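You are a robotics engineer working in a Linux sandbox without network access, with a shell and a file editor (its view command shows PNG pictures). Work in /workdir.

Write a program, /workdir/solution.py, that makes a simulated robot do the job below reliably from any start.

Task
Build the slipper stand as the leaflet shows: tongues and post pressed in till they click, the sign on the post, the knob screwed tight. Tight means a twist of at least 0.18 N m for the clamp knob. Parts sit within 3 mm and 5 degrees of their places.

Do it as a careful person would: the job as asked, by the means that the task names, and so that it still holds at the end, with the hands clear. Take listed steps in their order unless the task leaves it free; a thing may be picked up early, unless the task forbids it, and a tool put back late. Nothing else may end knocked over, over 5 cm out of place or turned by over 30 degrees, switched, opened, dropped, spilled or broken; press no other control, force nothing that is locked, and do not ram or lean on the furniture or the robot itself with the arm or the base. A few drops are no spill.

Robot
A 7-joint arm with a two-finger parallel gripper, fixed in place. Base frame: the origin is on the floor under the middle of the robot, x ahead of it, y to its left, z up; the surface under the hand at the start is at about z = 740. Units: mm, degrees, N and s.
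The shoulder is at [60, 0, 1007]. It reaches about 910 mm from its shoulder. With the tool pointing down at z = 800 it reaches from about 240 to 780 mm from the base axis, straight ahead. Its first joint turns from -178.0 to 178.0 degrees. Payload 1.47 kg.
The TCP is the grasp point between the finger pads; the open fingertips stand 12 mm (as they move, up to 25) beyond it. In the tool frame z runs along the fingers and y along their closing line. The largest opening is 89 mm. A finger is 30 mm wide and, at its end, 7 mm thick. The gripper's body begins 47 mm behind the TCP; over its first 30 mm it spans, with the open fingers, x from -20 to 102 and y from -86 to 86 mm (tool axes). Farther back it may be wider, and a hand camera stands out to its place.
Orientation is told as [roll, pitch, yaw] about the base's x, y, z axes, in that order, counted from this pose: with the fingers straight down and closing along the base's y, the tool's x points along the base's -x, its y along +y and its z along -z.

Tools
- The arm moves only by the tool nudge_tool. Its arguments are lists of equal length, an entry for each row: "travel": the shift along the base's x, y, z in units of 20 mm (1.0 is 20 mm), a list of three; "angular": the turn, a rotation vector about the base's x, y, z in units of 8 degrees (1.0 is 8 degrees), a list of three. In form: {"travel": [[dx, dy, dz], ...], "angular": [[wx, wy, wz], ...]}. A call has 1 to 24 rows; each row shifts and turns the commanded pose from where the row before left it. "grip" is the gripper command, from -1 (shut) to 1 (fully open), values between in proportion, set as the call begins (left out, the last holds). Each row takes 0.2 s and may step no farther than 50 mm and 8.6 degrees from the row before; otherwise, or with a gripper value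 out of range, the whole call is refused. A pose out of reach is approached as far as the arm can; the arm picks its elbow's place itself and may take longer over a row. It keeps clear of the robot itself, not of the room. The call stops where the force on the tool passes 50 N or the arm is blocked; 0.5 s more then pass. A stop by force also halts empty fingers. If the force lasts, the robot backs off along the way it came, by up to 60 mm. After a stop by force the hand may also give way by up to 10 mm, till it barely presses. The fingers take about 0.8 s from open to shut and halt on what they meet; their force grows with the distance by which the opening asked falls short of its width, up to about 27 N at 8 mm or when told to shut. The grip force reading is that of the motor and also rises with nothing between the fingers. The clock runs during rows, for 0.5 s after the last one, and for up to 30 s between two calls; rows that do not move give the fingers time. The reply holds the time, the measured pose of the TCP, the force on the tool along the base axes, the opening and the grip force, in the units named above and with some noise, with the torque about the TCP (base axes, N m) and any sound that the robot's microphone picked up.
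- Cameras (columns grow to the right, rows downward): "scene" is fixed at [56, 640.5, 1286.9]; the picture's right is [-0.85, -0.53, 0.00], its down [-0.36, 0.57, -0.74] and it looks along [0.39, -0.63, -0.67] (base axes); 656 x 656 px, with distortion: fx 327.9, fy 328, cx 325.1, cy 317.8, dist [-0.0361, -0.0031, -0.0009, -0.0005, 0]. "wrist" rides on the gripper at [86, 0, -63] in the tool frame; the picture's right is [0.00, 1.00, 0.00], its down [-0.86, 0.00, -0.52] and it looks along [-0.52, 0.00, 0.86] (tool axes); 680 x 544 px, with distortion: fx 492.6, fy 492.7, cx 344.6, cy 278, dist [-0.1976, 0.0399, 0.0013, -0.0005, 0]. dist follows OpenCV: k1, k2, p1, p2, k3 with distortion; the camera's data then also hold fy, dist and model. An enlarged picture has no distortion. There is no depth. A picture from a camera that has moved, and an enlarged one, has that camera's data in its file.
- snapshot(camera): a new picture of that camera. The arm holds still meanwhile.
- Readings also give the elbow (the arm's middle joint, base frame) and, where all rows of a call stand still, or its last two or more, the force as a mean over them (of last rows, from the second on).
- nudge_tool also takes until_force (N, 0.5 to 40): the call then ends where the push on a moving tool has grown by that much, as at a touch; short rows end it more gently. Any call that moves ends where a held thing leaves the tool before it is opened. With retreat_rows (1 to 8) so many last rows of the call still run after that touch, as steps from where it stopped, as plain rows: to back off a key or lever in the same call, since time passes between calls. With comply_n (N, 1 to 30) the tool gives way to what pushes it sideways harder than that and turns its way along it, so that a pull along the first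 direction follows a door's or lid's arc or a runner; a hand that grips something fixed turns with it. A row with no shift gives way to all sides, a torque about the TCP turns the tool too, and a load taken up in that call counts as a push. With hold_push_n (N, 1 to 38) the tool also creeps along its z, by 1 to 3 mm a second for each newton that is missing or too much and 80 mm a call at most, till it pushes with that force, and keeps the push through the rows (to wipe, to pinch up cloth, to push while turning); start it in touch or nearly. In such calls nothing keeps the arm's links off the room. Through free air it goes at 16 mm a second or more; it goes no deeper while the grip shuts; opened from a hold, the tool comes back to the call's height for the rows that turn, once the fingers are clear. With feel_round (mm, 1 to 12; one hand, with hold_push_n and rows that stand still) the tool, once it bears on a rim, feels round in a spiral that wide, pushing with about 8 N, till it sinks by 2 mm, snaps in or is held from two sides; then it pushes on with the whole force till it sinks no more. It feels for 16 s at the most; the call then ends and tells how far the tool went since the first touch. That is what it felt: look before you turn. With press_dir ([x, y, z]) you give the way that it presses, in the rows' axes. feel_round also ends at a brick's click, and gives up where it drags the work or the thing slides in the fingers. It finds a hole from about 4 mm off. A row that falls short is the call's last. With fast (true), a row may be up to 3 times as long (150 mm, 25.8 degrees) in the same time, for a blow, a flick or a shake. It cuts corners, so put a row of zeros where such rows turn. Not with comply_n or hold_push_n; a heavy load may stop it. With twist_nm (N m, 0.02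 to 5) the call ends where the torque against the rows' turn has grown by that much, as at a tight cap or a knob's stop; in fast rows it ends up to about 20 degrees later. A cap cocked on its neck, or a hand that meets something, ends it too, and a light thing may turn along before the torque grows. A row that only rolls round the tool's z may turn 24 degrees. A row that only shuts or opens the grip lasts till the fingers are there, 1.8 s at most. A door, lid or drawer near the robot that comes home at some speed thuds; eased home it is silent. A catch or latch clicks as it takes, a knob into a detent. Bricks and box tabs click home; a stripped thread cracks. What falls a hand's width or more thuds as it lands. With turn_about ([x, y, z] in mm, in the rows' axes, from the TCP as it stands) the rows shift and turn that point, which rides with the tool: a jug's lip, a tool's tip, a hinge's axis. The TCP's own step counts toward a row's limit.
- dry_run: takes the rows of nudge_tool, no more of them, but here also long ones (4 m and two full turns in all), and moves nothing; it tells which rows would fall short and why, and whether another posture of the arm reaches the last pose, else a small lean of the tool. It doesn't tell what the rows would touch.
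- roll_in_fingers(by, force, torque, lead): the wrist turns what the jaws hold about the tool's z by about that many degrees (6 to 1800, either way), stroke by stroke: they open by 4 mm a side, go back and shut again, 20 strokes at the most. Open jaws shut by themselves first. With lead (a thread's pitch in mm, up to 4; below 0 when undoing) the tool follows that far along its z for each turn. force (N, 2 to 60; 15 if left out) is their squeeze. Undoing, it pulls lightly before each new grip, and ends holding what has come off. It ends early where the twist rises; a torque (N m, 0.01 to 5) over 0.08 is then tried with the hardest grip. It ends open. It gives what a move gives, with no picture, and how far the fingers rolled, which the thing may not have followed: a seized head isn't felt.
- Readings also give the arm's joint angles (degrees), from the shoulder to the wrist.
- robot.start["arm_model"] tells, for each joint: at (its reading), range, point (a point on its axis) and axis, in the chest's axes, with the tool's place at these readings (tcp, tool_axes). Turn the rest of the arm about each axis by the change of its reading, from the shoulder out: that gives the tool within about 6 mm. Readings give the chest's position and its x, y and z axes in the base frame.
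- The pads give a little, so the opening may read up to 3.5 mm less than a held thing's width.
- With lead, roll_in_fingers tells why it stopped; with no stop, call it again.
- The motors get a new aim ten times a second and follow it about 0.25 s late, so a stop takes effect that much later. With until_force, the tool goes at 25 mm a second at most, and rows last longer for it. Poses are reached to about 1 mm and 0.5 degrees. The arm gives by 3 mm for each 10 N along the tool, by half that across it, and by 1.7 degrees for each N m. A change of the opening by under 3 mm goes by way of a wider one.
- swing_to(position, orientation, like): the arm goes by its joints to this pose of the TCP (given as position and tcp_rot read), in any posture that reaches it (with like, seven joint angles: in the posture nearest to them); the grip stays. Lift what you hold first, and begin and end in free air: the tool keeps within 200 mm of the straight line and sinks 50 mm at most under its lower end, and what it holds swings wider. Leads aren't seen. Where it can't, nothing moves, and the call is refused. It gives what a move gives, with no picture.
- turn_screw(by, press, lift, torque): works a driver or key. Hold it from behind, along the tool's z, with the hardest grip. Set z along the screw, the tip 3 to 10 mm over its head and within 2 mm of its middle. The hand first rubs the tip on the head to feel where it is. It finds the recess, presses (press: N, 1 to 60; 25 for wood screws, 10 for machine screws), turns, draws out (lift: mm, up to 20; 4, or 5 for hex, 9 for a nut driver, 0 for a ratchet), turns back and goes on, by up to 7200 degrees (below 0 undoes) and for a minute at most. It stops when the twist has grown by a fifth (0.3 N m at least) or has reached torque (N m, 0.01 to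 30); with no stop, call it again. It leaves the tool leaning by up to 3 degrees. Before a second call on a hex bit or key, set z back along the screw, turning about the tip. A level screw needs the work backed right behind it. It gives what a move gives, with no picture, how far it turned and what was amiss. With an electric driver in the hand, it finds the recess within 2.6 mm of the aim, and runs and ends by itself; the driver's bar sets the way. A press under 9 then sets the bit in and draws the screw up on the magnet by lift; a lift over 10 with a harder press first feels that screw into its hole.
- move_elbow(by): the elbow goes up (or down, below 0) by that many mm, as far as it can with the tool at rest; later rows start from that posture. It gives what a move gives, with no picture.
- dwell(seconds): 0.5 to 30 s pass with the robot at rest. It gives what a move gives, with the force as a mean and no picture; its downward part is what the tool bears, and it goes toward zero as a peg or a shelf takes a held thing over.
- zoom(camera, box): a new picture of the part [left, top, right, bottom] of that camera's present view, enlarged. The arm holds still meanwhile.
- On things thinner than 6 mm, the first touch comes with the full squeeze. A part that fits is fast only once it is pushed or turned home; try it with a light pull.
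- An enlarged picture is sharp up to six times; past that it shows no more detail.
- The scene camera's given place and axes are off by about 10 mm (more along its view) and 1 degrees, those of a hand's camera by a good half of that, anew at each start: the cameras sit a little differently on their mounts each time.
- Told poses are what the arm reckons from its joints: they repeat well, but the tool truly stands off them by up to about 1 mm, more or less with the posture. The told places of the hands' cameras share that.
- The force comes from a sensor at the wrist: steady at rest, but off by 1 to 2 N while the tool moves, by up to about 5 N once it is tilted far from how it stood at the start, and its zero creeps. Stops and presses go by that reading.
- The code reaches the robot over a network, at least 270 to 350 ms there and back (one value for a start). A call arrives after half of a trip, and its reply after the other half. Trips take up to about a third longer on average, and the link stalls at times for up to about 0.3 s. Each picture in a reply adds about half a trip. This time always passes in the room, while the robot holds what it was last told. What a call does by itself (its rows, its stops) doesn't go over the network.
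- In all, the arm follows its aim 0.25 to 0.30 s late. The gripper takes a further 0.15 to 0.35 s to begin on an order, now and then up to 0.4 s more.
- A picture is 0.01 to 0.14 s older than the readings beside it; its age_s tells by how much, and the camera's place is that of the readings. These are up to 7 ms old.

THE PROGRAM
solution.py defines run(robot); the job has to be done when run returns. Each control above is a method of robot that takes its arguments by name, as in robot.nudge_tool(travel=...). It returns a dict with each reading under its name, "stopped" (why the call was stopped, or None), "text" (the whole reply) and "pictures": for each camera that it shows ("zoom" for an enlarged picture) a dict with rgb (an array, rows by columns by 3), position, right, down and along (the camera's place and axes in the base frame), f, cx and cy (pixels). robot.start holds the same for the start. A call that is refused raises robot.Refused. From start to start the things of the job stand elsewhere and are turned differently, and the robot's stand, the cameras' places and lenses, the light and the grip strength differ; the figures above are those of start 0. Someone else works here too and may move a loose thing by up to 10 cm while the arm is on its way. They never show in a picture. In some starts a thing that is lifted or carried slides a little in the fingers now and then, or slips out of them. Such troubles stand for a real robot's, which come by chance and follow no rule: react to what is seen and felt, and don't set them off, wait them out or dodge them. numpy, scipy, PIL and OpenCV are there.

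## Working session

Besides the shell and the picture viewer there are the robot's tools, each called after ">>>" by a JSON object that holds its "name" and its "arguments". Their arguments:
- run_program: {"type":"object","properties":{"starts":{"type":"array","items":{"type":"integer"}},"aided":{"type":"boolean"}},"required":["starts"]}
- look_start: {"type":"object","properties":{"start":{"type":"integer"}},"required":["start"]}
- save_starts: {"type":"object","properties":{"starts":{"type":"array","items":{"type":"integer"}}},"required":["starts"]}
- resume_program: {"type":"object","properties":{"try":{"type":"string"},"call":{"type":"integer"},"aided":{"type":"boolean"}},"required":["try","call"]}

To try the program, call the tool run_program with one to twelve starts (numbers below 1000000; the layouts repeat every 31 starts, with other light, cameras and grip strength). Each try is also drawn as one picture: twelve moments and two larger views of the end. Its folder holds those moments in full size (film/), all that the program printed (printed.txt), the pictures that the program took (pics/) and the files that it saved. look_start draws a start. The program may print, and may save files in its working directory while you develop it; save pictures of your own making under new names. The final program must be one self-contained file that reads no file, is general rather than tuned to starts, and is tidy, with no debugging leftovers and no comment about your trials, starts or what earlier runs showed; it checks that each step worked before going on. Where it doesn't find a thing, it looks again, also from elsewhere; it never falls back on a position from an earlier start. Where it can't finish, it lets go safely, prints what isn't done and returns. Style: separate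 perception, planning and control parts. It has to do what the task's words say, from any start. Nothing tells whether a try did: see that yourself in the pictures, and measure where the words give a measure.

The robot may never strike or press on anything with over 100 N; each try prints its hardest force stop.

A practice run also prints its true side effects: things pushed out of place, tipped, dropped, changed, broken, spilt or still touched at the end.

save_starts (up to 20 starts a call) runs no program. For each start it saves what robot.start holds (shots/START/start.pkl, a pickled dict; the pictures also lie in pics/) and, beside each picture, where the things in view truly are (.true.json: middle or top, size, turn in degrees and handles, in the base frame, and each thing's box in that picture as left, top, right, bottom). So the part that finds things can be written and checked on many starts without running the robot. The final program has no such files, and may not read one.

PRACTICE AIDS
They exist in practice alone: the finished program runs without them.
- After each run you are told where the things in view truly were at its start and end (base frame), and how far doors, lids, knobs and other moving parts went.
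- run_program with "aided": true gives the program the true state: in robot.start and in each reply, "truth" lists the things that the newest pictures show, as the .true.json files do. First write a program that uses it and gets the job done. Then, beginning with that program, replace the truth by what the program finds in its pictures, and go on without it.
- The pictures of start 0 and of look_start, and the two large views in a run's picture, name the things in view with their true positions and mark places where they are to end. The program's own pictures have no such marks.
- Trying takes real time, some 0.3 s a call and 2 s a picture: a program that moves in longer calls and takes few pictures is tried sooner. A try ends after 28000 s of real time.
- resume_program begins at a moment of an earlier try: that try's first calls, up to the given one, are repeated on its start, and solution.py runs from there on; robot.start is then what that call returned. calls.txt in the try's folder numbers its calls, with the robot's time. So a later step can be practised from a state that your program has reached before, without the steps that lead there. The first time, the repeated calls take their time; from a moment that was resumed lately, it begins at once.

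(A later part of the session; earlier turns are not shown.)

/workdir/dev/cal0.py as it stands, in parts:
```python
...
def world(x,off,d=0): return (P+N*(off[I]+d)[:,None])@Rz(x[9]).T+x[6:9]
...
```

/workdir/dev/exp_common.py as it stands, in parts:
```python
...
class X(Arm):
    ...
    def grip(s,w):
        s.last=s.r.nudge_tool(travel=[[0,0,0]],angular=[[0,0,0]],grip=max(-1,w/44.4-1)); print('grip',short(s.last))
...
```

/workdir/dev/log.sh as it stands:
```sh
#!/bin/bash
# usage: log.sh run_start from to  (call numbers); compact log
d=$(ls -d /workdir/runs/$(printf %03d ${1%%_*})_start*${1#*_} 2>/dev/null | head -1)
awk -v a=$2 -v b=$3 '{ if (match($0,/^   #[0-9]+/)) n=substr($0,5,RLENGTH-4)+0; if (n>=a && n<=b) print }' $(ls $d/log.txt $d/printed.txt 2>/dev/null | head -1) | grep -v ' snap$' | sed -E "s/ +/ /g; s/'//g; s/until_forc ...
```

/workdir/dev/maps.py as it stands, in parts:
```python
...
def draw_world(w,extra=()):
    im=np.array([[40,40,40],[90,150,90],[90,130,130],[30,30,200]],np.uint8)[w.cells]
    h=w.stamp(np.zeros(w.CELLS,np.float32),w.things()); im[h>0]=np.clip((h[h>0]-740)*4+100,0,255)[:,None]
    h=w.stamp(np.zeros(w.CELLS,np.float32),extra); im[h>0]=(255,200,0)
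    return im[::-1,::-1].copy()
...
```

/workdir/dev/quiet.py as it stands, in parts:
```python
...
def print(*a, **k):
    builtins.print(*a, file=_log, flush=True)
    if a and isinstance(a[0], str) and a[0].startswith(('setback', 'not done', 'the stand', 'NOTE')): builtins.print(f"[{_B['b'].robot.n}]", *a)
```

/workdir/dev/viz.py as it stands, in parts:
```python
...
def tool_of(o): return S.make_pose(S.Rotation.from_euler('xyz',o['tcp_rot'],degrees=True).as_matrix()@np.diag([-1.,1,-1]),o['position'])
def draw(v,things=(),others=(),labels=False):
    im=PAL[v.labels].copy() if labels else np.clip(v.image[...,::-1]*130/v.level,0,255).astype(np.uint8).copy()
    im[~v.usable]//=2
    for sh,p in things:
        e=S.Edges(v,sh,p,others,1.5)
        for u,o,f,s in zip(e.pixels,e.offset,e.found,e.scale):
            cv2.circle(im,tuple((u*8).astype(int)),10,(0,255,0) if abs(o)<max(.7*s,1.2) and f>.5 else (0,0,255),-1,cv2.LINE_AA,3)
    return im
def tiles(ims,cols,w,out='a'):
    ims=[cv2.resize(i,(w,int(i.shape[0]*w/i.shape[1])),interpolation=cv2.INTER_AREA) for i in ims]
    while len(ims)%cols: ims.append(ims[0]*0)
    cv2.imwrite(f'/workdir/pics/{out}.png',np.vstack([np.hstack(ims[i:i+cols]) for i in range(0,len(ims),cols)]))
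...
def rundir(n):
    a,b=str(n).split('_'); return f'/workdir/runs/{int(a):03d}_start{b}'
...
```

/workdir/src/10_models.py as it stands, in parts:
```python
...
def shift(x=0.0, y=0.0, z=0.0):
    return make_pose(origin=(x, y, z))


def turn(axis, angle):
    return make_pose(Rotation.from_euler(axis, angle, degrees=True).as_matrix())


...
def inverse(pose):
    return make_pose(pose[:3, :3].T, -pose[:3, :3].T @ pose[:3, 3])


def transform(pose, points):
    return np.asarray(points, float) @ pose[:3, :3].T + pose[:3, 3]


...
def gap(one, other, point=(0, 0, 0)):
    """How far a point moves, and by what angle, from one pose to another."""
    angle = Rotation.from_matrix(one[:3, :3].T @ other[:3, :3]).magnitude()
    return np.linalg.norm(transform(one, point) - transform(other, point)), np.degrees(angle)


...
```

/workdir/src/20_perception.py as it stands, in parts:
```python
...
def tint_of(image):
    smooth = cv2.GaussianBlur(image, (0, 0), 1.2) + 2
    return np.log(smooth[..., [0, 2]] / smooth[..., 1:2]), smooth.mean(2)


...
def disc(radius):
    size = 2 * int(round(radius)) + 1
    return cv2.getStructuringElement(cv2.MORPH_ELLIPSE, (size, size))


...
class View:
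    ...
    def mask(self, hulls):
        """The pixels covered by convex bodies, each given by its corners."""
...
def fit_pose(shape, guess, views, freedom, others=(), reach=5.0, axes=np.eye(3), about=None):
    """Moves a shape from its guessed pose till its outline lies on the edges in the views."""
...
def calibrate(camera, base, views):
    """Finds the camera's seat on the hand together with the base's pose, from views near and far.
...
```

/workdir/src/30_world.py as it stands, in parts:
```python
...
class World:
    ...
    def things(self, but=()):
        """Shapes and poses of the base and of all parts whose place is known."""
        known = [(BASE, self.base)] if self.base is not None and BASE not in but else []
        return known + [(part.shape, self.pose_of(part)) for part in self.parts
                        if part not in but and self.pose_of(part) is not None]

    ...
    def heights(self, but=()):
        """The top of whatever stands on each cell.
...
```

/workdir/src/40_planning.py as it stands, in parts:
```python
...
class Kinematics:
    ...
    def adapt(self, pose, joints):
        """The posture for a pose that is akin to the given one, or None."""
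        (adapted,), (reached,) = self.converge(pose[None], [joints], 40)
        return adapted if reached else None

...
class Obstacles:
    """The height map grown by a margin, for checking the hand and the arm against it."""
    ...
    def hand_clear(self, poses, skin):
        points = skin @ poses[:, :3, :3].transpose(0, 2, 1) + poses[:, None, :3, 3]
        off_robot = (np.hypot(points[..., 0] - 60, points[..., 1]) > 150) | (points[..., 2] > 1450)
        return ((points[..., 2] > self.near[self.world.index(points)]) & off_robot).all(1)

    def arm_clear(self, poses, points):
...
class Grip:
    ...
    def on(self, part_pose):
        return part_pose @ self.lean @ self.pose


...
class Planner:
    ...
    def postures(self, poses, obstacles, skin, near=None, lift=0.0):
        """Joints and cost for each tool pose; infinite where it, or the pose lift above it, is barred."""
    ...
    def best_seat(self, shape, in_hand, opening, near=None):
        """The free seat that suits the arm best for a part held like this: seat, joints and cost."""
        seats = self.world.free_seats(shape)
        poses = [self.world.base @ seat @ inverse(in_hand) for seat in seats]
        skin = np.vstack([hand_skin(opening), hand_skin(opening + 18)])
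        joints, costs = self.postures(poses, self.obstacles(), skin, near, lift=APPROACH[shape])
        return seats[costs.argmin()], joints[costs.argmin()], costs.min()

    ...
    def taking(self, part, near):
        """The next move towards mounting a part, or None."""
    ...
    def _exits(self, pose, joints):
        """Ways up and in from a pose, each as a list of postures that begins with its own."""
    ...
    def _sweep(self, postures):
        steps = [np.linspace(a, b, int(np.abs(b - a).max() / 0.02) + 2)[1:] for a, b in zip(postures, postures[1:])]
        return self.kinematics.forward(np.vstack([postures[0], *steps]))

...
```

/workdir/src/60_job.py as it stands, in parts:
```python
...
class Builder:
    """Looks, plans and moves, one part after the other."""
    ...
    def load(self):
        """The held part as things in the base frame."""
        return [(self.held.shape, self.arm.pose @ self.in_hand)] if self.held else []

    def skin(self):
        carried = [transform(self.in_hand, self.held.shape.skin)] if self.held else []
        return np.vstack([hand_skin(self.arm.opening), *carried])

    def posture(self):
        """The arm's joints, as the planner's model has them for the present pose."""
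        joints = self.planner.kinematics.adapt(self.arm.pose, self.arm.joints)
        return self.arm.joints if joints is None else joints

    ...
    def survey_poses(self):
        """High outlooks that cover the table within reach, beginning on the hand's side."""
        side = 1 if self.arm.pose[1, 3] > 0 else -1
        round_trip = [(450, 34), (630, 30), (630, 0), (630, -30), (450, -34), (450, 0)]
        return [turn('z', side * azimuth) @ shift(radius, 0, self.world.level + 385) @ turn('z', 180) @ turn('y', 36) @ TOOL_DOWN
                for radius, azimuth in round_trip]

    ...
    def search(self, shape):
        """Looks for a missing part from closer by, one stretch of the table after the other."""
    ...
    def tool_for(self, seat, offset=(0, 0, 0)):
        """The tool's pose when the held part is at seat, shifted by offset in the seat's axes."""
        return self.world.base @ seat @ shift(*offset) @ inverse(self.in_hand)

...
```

```bash
cd /workdir/dev; cat maps.py; cat > st.py <<'E'
from maps import *
class Stub:
    Refused=Exception
def state(run,n):
    d=pickle.load(open(f'{rundir(run)}/s{n:03d}.pkl','rb')); r=Stub(); r.start=d['start']; b=S.Builder(r); b.arm.reading=d['reading']
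    b.camera.mount, b.camera.table_tint, b.world.cells, b.world.base, b.world.level = d['mount'], d['tint'], d['cells'], d['base'], d['level']
    for p, (pose, seat) in zip(b.world.parts, d['parts']): p.pose, p.seat = pose, seat
    b.held = None if d['held'] is None else b.world.parts[d['held']]; b.in_hand = d['in_hand']; return b
E
cat > t_dbg.py <<'E'
from st import *
ims=[]
def why(b,goal,like):
    P=b.planner; H=b.world.heights(); skin=b.skin(); q=b.posture(); tight=S.Obstacles(b.world,H,0.,-2.); wide=S.Obstacles(b.world,H,8.,8.)
    g=P.kinematics.adapt(goal,like) if like is not None else P.postures([goal],tight,skin,q)[0][0]
    print('from',np.degrees(q).round(),'to',np.degrees(g).round())
    def clear(w,o):
        poses,pts,_=P._sweep(w); return int(o.hand_clear(poses,skin).all())+2*int(o.arm_clear(poses,pts).all())
    for pose,j in ((b.arm.pose,q),(goal,g)): print([(clear(w,tight),clear(w[-1:],wide)) for w in P._exits(pose,j)])
    ims.append(draw_world(b.world))
b=state('19_40',216); m=b.planner.taking(b.world.parts[5],b.posture()); why(b,S.shift(z=45)@m.grip.on(m.part.pose),m.grip.joints)
b=state('19_43',216); seat,j,c=b.planner.best_seat(S.SHORT,b.in_hand,b.arm.opening,b.posture()); why(b,b.tool_for(seat,(0,0,51)),j)
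b=state('19_41',187); why(b,b.survey_poses()[3],None)
tiles(ims,3,520)
E
python3 t_dbg.py
```

```text
from viz import *
def world_of(f):
    d=pickle.load(open(f,'rb')); w=S.World(d['level']); w.cells=d['cells']; w.base=d['base']
    for p,(pose,seat) in zip(w.parts,d['parts']): p.pose,p.seat=pose,seat
    return w,d
def draw_world(w,extra=()):
    im=np.array([[40,40,40],[90,150,90],[90,130,130],[30,30,200]],np.uint8)[w.cells]
    h=w.stamp(np.zeros(w.CELLS,np.float32),w.things()); im[h>0]=np.clip((h[h>0]-740)*4+100,0,255)[:,None]
    h=w.stamp(np.zeros(w.CELLS,np.float32),extra); im[h>0]=(255,200,0)
    return im[::-1,::-1].copy()
if __name__=='__main__':
    tiles([draw_world(world_of(sorted(glob.glob(rundir(r)+'/s*.pkl'))[0])[0]) for r in sys.argv[1:]],2,800)
from [ -64.  -21.   16.  156. -130.  -49. -114.] to [-12.  30.   0. 101.  -0.  49. -77.]
[(2, 2), (2, 2), (2, 2), (2, 2), (2, 2), (2, 2), (2, 2), (2, 2)]
[(3, 3), (3, 3), (2, 2), (2, 2), (3, 3), (3, 2), (2, 2), (3, 3), (3, 3), (2, 2), (3, 3), (3, 3), (3, 3), (3, 3), (3, 3), (3, 3), (3, 3), (3, 3), (3, 3)]
from [  -1.   53.    0.   74.   41.   83. -133.] to [ 26. -22.   0. 159. -68.  35. -72.]
[(1, 1), (1, 3), (0, 2), (0, 0), (1, 3), (0, 2), (0, 2), (1, 3), (1, 2), (0, 2), (1, 3), (1, 3), (1, 3), (1, 3), (1, 3), (1, 3), (1, 3), (1, 3)]
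[(3, 3), (3, 3), (3, 3), (3, 3), (3, 3), (3, 3), (3, 3), (3, 3), (3, 3), (3, 3), (3, 3), (3, 3)]
from [ -0.  -8.  -0. 115.   0.  37.  -0.] to [ 31.  -6.   2. 113.  -3.  37.   5.]
[(3, 3), (3, 3), (3, 3), (3, 3), (3, 3), (3, 3), (3, 3), (3, 3), (3, 3), (3, 3), (3, 3), (3, 3), (3, 3), (3, 3), (3, 3), (3, 3), (3, 3)]
[(3, 3), (3, 3), (3, 3), (3, 3), (3, 3), (3, 3), (3, 3), (3, 3), (3, 3), (3, 3), (3, 3), (3, 3), (3, 3), (3, 3), (3, 3), (3, 3), (3, 3)]
```

View /workdir/pics/a.png

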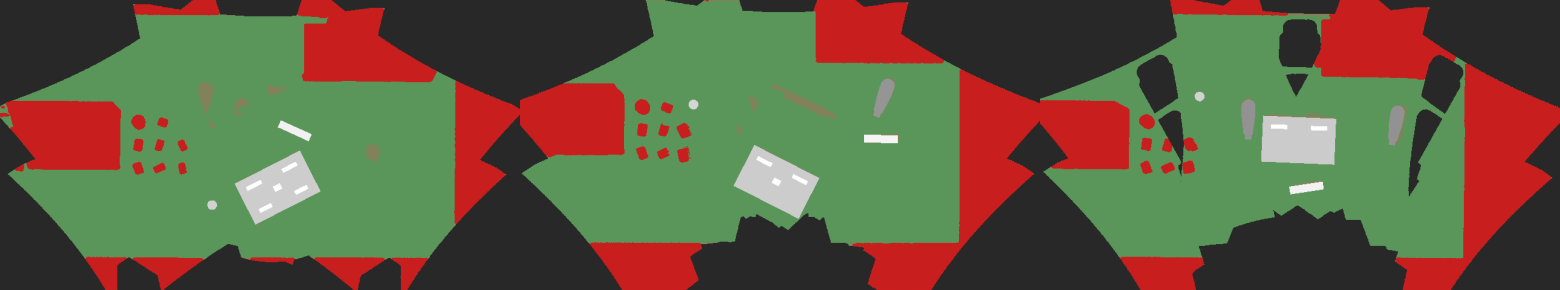

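```bash
cd /workdir; dev/log.sh 19_46 124 141 175 | sed -E 's/q: \[[^]]*\]//'; grep -h "feel_out" runs/019_*/log.txt | awk '{s=$0; gsub(/.*\[/,"",s); gsub(/\].*/,"",s); n=split(s,a," "); m=0; for(i=1;i<=3;i++) if (a[i]^2>m) m=a[i]^2; if (m>16) print FILENAME, $0}' | sed -E 's/ +/ /g' | head -20
```

```text
 #124 swing0 [507.3, 0.4, 931.4] [0.3, -41.8, 94.8] force: [1.2, -0.5, -0.6] w: 23.9  
 fit feel_out post d [ 0.75 1.55 -3.09 1.21 -0.53 0.12] seen 0.43 agree 1.00
 fit check_base base d [ 0.58 -2. -0.08 -0. -0. -0.03] seen 0.17 agree 0.95
 #126 n5 {uf: 8} [509.0, -0.7, 906.4] [0.3, -40.8, 95.0] mf: [1.14, 0.09, -0.26] w: 23.9  
 fit feel_out post d [-0.16 -0.27 -0.33 -0.44 -0.05 0.15] seen 0.43 agree 0.99
 fit check_base base d [-0.39 0.14 -0.18 -0. -0. -0.03] seen 0.14 agree 0.80
 #128 n12 {uf: 6.0} [507.7, 0.1, 898.4] [0.3, -40.8, 94.9] force: [0.4, -0.1, 1.0] w: 23.9  STOPPED
 #129 n4 {hold_push_n: 10, feel_round: 3, press_dir: [0, 0, -1]} [507.1, -2.8, 896.2] [-0.5, -41.3, 94.7] mf: [0.0, -0.14, 7.48] w: 23.9 q: [-13.7, 12.0, -4.6, 119.2, 40.9, 72
 #130 n9 {uf: 13.0} [508.1, -2.6, 895.4] [-0.4, -41.4, 95.3] force: [0.7, 0.1, 0.1] w: 23.9  STOPPED
 #131 n6 {uf: 8} [508.0, -2.9, 906.8] [-0.4, -41.4, 95.3] mf: [0.62, 0.12, -0.23] w: 23.9  
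 #132 n4 {uf: 8} [508.8, -0.6, 906.4] [0.6, -41.3, 94.6] mf: [0.84, 0.07, -0.15] w: 23.9  
 fit feel_out post d [ 0.56 0.05 3.83 -0.63 -0.22 0.21] seen 0.42 agree 0.96
 fit check_base base d [-0.21 0.43 -0.25 -0. -0. -0.67] seen 0.16 agree 0.75
 #134 n4 {uf: 8} [507.8, -3.0, 901.3] [1.3, -41.7, 93.1] mf: [0.63, 0.04, -0.12] w: 23.9  
 fit feel_out post d [-0.09 2.03 -0.27 1.78 0.01 0.05] seen 0.42 agree 1.00
 fit check_base base d [-0.08 -0. 0.05 -0. -0. -0.24] seen 0.14 agree 0.82
 #136 n4 {uf: 8} [507.3, -0.4, 903.1] [1.2, -40.0, 92.9] mf: [0.77, -0.05, -0.34] w: 23.9  
 fit feel_out post d [ 0.27 -0.02 -0.04 0.01 -0.06 -0.04] seen 0.42 agree 0.97
 fit check_base base d [-0.21 0.14 -0.09 -0. -0. 0.03] seen 0.14 agree 0.85
 #138 n13 {uf: 6.0} [508.1, 0.3, 895.9] [1.3, -40.0, 92.9] force: [0.4, 0.2, 1.5] w: 23.9  STOPPED
 #139 n4 {hold_push_n: 10, feel_round: 3, press_dir: [0, 0, -1]} [509.8, -2.3, 893.4] [0.9, -40.3, 94.7] mf: [0.03, -0.04, 7.56] w: 23.9 q: [-13.0, 13.1, -4.6, 117.7, 39.4, 72
 #140 n6 {uf: 8} [508.9, -2.1, 899.1] [0.9, -39.8, 93.7] mf: [0.63, 0.05, -0.38] w: 23.9  
 #141 n4 {uf: 8} [507.2, -0.8, 902.7] [1.6, -39.8, 92.8] mf: [0.72, -0.02, -0.66] w: 23.9  
- fit feel_out long tongue d [-1.98 6.8 1. 2.49 0.48 0.79] seen 0.64 agree 1.00
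- fit feel_out post d [ 0.97 4.13 0.25 0.34 0.08 -0.36] seen 0.44 agree 0.94
- fit feel_out short tongue d [ 2.78 -2.51 -4.26 -2.39 -1.06 -0.94] seen 0.23 agree 0.87
- fit feel_out short tongue d [ 1.01 9.62 0.24 3.41 0.19 -1.55] seen 0.74 agree 0.92
- fit feel_out short tongue d [ 1.2 1.95 -4.69 -0.82 -0.05 -1.48] seen 0.78 agree 0.93
- fit feel_out post d [-0.2 4.17 -5.02 0.41 0.1 -0.02] seen 0.46 agree 0.66
- fit feel_out post d [-0.2 4.19 -5.04 0.41 0.11 -0.02] seen 0.46 agree 0.66
- fit feel_out long tongue d [-0.34 13.61 0.44 4.17 -0.23 0.73] seen 0.29 agree 0.82
- fit feel_out long tongue d [ -2.41 1.6 -11.05 0.02 1.05 0.1 ] seen 0.19 agree 1.00
- fit feel_out post d [ 0.03 -0.29 5.32 0.97 0.02 -0.14] seen 0.39 agree 0.69
- fit feel_out post d [-0.11 -0.27 5.35 -0.14 0.01 -0.02] seen 0.38 agree 0.80
- fit feel_out short tongue d [ 0.67 6.49 1.68 3.15 -0.21 -0.24] seen 0.72 agree 1.00
- fit feel_out short tongue d [ 1.09 4.33 1.37 1.64 -0.39 -0.42] seen 0.25 agree 1.00
- fit feel_out short tongue d [-1.71 0.18 -4.82 -1.8 0.29 1.43] seen 0.79 agree 0.86
- fit feel_out long tongue d [-6.07 2.28 -4.77 -0.41 2.27 0.68] seen 0.27 agree 0.97
- fit feel_out post d [ 0.39 -1.44 4.88 -0.3 -0.13 0.03] seen 0.41 agree 0.97
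- fit feel_out post d [ 1.67 4.82 -0.25 2.53 -0.76 -0.06] seen 0.43 agree 0.74
- fit feel_out post d [ 1.67 4.84 -0.26 2.55 -0.76 -0.07] seen 0.43 agree 0.74
- fit feel_out post d [ 0.15 1.16 4.06 0.94 -0.08 0. ] seen 0.42 agree 0.73
- fit feel_out post d [-0.05 -0.08 4.95 -0.12 0. 0.07] seen 0.41 agree 0.82
```

```bash
cd /workdir/dev; cat presses.py; grep -h -A3 "until_force': 6.0" ../runs/019_*/log.txt | grep -c snap$;  grep -h "until_force': 6.0" ../runs/019_*/log.txt | wc -l;  grep -h "until_force': 6.0" ../runs/019_*/log.txt | grep -c "heard: snap"; grep -h "feel_round" ../runs/019_4[0356]/log.txt ../runs/019_start4[0356]/log.txt 2>/dev/null | sed -E 's/.*\] (the tool went|heard)/\1/' | cut -c1-330 | head
```

```text
from viz import *
import re
for run in map(int,sys.argv[1:]):
    L=open(rundir(run)+'/printed.txt').read().split('\n'); snaps=sorted(int(f[-7:-4]) for f in glob.glob(rundir(run)+'/v*.pkl')); prev=None
    for l in L:
        m=re.match(r'   #(\d+) nudge\d+ (\{.*?\})? ?t: \S+ (\[.*?\]) (\[.*?\])',l)
        if not m: continue
        n=int(m[1]); T=tool_of(dict(position=eval(m[3]),tcp_rot=eval(m[4])))
        if m[2] and re.search(r"force': (7|5|13)\.0",m[2]):
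            v=load(run,max(s for s in snaps if s<n))
            if v.load:
                sh,p=v.load[0]
                f=S._fit_pose(sh,p,[v],S.IN_HAND,reach=4.,axes=v.tool[:3,:3],about=S.transform(v.tool,(0,0,15)))
                b=S._fit_pose(S.BASE,v.d['base'],[v],(3,3,.3,.05,.05,1.5),v.things[1:]+[(sh,f.pose)],2.5).pose
                ih=S.inverse(v.tool)@f.pose; P=S.inverse(b)@T@ih
                seat=min([S.shift(x,y)@S.turn('z',a) for x,y in S.LONG_SOCKETS+S.SHORT_SOCKETS+[(0,0)] for a in (0,180)],key=lambda s:sum(S.gap(s,P)))
                print(run,n,sh.name,'from',S._p(S.inverse(b@seat)@prev@ih)[:3],'to',S._p(S.inverse(seat)@P),'SNAP' if 'snap' in l else '')
        prev=T
0
40
7
heard: snap stopped in row 4: it sank and bears again, or is held from two sides; the commanded pose is now the measured one STOPPED
heard: snap stopped in row 4: it sank and bears again, or is held from two sides; the commanded pose is now the measured one STOPPED
heard: snap stopped in row 4: it sank and bears again, or is held from two sides; the commanded pose is now the measured one STOPPED
heard: snap stopped in row 4: it sank and bears again, or is held from two sides; the commanded pose is now the measured one STOPPED
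heard: snap stopped in row 4: it sank and bears again, or is held from two sides; the commanded pose is now the measured one STOPPED
heard: snap stopped in row 4: it sank and bears again, or is held from two sides; the commanded pose is now the measured one STOPPED
the tool went since the first touch: [0.1, 2.7, -2.2] 
heard: snap stopped in row 4: it sank and bears again, or is held from two sides; the commanded pose is now the measured one STOPPED
heard: snap stopped in row 4: it sank and bears again, or is held from two sides; the commanded pose is now the measured one STOPPED
the tool went since the first touch: [-0.9, -2.2, -2.3] 
```

```bash
cd /workdir/dev; cat > presses.py <<'E'
from viz import *
import re
def P(M): return np.r_[M[:3,3],S.Rotation.from_matrix(M[:3,:3]).as_rotvec(degrees=True)].round(1)
def one(run):
    out=[]; L=open(rundir(run)+'/log.txt').read().split('\n'); snaps=sorted(int(f[-7:-4]) for f in glob.glob(rundir(run)+'/v*.pkl')); prev=None
    V=[load(run,n) for n in snaps[:10]]; cam=V[0].camera
    for v in V: v.camera=cam
    base,_=S.calibrate(cam,V[7].d['base'],V)
    for l in L:
        m=re.match(r'   #(\d+) nudge\d+ (\{.*?\})? ?t: \S+ (\[.*?\]) (\[.*?\])',l)
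        if not m: continue
        n=int(m[1]); T=tool_of(dict(position=eval(m[3]),tcp_rot=eval(m[4])))
        if m[2] and re.search(r"until_force': 6\.0",m[2]) and len(out)<7:
            v=load(run,max(s for s in snaps if s<n)); v.camera=cam
            if v.load:
                sh,p=v.load[0]
                f=S.fit_pose(sh,p,[v],S.IN_HAND,reach=4.,axes=v.tool[:3,:3],about=S.transform(v.tool,(0,0,15)))
                fb=S.fit_pose(S.BASE,base,[v],(2,2,.7,.1,.1,.4),v.things[1:]+[(sh,f.pose)],4.); b=fb.pose
                ih=S.inverse(v.tool)@f.pose; Q=S.inverse(b)@T@ih
                seat=min([S.shift(x,y)@S.turn('z',a) for x,y in S.LONG_SOCKETS+S.SHORT_SOCKETS+[(0,0)] for a in (0,180)],key=lambda s:sum(S.gap(s,Q)))
                out.append(f'{run} {n} {sh.name[0]} base {P(S.inverse(base)@b)[[0,1,2,5]]} {fb.agreement:.2f} {f.agreement:.2f} to {P(S.inverse(seat)@Q)} '+('SNAP' if 'snap' in l else ''))
        prev=T
    return '\n'.join(re.sub(' +',' ',o) for o in out)
from multiprocessing import Pool
with Pool(2) as p: print('\n'.join(p.map(one,sys.argv[1:])))
E
OMP_NUM_THREADS=1 python3 presses.py 19_40 19_41 19_42 19_43 19_46
```

```text
19_40 63 l base [-0.1 -0.1 -0.1 -0.1] 0.93 1.00 to [-0.4 0.2 -1.5 -0.4 -0.8 -0.3] 
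19_40 99 l base [ 0.1 0.2 -0. -0. ] 0.91 0.98 to [-0.4 0.4 -1.6 0.6 -0.1 -0.7] 
19_40 136 p base [ 0.3 0.4 0.2 -0.3] 0.94 0.95 to [ 0.2 0.3 -16. 0.4 -0.2 -0.3] SNAP
19_40 173 s base [ 0.3 0. 0.1 -0.1] 0.90 0.96 to [ -0.4 1.3 -15.5 0.4 0.1 -0.2] SNAP
19_40 213 s base [-0.3 0.3 0.5 -0.2] 0.96 0.93 to [ 0.2 1.9 -16.7 0.2 -0.3 -0.2] SNAP
19_41 62 l base [ 1.3 -0.2 0.3 0.1] 1.00 0.96 to [ 0.6 2.2 -16.1 0.5 -0.7 -0.6] SNAP
19_41 98 l base [ 0.3 0.5 0.1 -0. ] 0.96 0.96 to [ 0.2 -0.5 -4.1 0.2 -1.2 -0.7] 
19_41 103 l base [0.3 0.7 0.2 0. ] 0.93 0.96 to [ 1.1 1.2 -16.5 0.5 -0.4 -0.6] SNAP
19_42 61 l base [ 0.7 -0.4 -0.2 0.1] 1.00 0.93 to [-0.2 1. -2.6 0.4 -1.7 -0.5] 
19_42 101 l base [ 0.6 -0.7 -0.2 -0. ] 1.00 0.96 to [-2. 0.8 -0.5 0.2 -1.6 -0.6] 
19_42 122 p base [ 0.4 -0.5 -0.3 0.2] 0.93 0.95 to [-3.8 0.7 -1.2 0.4 -1.3 -0.9] 
19_42 129 p base [ 0.2 -0.1 -0.3 0.2] 0.94 0.93 to [-3.1 1.1 -0.7 0.4 -1.4 -0.6] 
19_42 134 p base [ 0.3 -0.3 -0.2 0.2] 0.91 0.99 to [-3.5 1.4 -1.3 1. -1.1 -0.1] 
19_42 146 p base [ 0.1 -0.2 -0.2 0.1] 0.98 0.91 to [-4.9 0.9 -0.6 0.3 -0.8 -0.8] 
19_42 151 p base [ 0.1 -0.6 -0.4 0.2] 0.94 0.96 to [-4.6 1.1 -0.7 1.3 -1. -0.9] 
19_43 86 l base [ 0.2 -0.3 -0.2 0. ] 0.88 1.00 to [ 0.2 0.1 -2.2 -0.6 0.2 0.1] 
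19_43 167 l base [-0.3 -0.2 0. -0. ] 0.85 1.00 to [-0.5 0.5 -1.6 0.6 -0.1 0.5] 
19_43 186 p base [0.6 0.1 0.2 0. ] 1.00 0.89 to [-0.9 1.7 -1.9 -0.4 -0.1 -0.3] 
19_43 256 s base [0.6 0.3 0.3 0. ] 1.00 0.94 to [ 0.2 1.6 -16. 0.3 -0.1 -0.5] SNAP
19_43 297 s base [ 0.4 0.1 -0.4 0.1] 0.81 0.90 to [ -0.6 0.8 -15.7 0.1 0.1 0.3] SNAP
19_46 61 l base [-0.4 0.4 0.7 -0. ] 0.94 0.99 to [ 2.9 1.2 -0.7 0.1 0.5 1. ] 
19_46 68 l base [-0.6 0.3 0.7 -0.1] 0.91 1.00 to [ 1.6 1.6 -0.5 0.6 0.6 1. ] 
19_46 109 l base [ 0.2 0.1 -0.1 0.2] 0.96 1.00 to [ 0.3 0.1 -1.3 0.2 1.3 1.2] 
19_46 128 p base [ 0.1 0.1 -0.3 0.2] 0.99 0.99 to [ 2.8 0.2 -1.5 -0.3 0.5 1.7] 
19_46 138 p base [ 0.1 0.2 -0.2 0.2] 1.00 0.99 to [ 2.7 0.6 -0.8 0.1 1. 0.5] 
19_46 143 p base [ 0.2 0.1 -0.1 0.2] 1.00 1.00 to [ 2.5 0.7 -1.4 1.1 1. 0.9] 
19_46 151 p base [-0.1 0.4 -0.1 0.2] 1.00 0.98 to [ 3. -0.3 -1. 0.1 0.5 0.6] 
```

```bash
cd /workdir/dev; cat > t_dbg.py <<'E'
from st import *
ims=[]
for run in ('19_40','19_41','19_42','19_43','19_45','19_46'):
    snaps=sorted(int(f[-7:-4]) for f in glob.glob(rundir(run)+'/v*.pkl')); late=load(run,snaps[10])
    for n in snaps[2],snaps[6]:
        v=load(run,n); v.camera.mount=late.camera.mount; tint,light=S.tint_of(v.image); tint-=v.camera.table_tint; o=[]
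        for sh,p in late.things:
            if sh in (S.BASE,S.POST):
                m=cv2.erode(v.mask([S.transform(p,sh.solids[0].corners)]).astype(np.uint8),S.disc(4))>0; m&=v.usable&(v.labels==S.WOOD)
                if m.sum()>50: o.append(f'{sh.name} {np.median(tint[m],0).round(2)} sd {tint[m].std(0).round(2)} L {np.median(light[m])/v.level:.2f}')
        print(run,n,*o)
    ims.append(draw(v))
tiles(ims[:2],2,700)
E
python3 t_dbg.py
```

```text
19_40 8 base [ 0.34 -0.21] sd [0.01 0.05] L 0.99 post [ 0.37 -0.28] sd [0.01 0.02] L 0.90
19_40 18 base [ 0.36 -0.26] sd [0.02 0.04] L 0.98
19_41 8 base [ 0.35 -0.25] sd [0.03 0.05] L 1.05 post [ 0.35 -0.27] sd [0.01 0.03] L 1.14
19_41 17 base [ 0.35 -0.28] sd [0.03 0.05] L 1.06 post [ 0.36 -0.31] sd [0.02 0.04] L 1.03
19_42 8 base [ 0.35 -0.24] sd [0.03 0.04] L 0.98 post [ 0.36 -0.28] sd [0.01 0.02] L 0.91
19_42 17 base [ 0.36 -0.26] sd [0.02 0.04] L 1.01 post [ 0.37 -0.28] sd [0.01 0.03] L 1.00
19_43 8 base [ 0.33 -0.19] sd [0.02 0.03] L 1.10 post [ 0.36 -0.29] sd [0.01 0.02] L 0.87
19_43 18 base [ 0.35 -0.25] sd [0.02 0.04] L 1.01 post [ 0.36 -0.27] sd [0.01 0.04] L 0.84
19_45 8 base [ 0.35 -0.22] sd [0.02 0.04] L 1.02 post [ 0.36 -0.29] sd [0.01 0.03] L 0.87
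19_45 17 base [ 0.36 -0.27] sd [0.02 0.04] L 0.97 post [ 0.37 -0.29] sd [0.01 0.04] L 0.98
19_46 8 base [ 0.33 -0.18] sd [0.02 0.03] L 1.06 post [ 0.36 -0.25] sd [0.01 0.03] L 0.93
19_46 17 base [ 0.35 -0.26] sd [0.02 0.04] L 0.97 post [ 0.36 -0.28] sd [0.01 0.04] L 1.02
```

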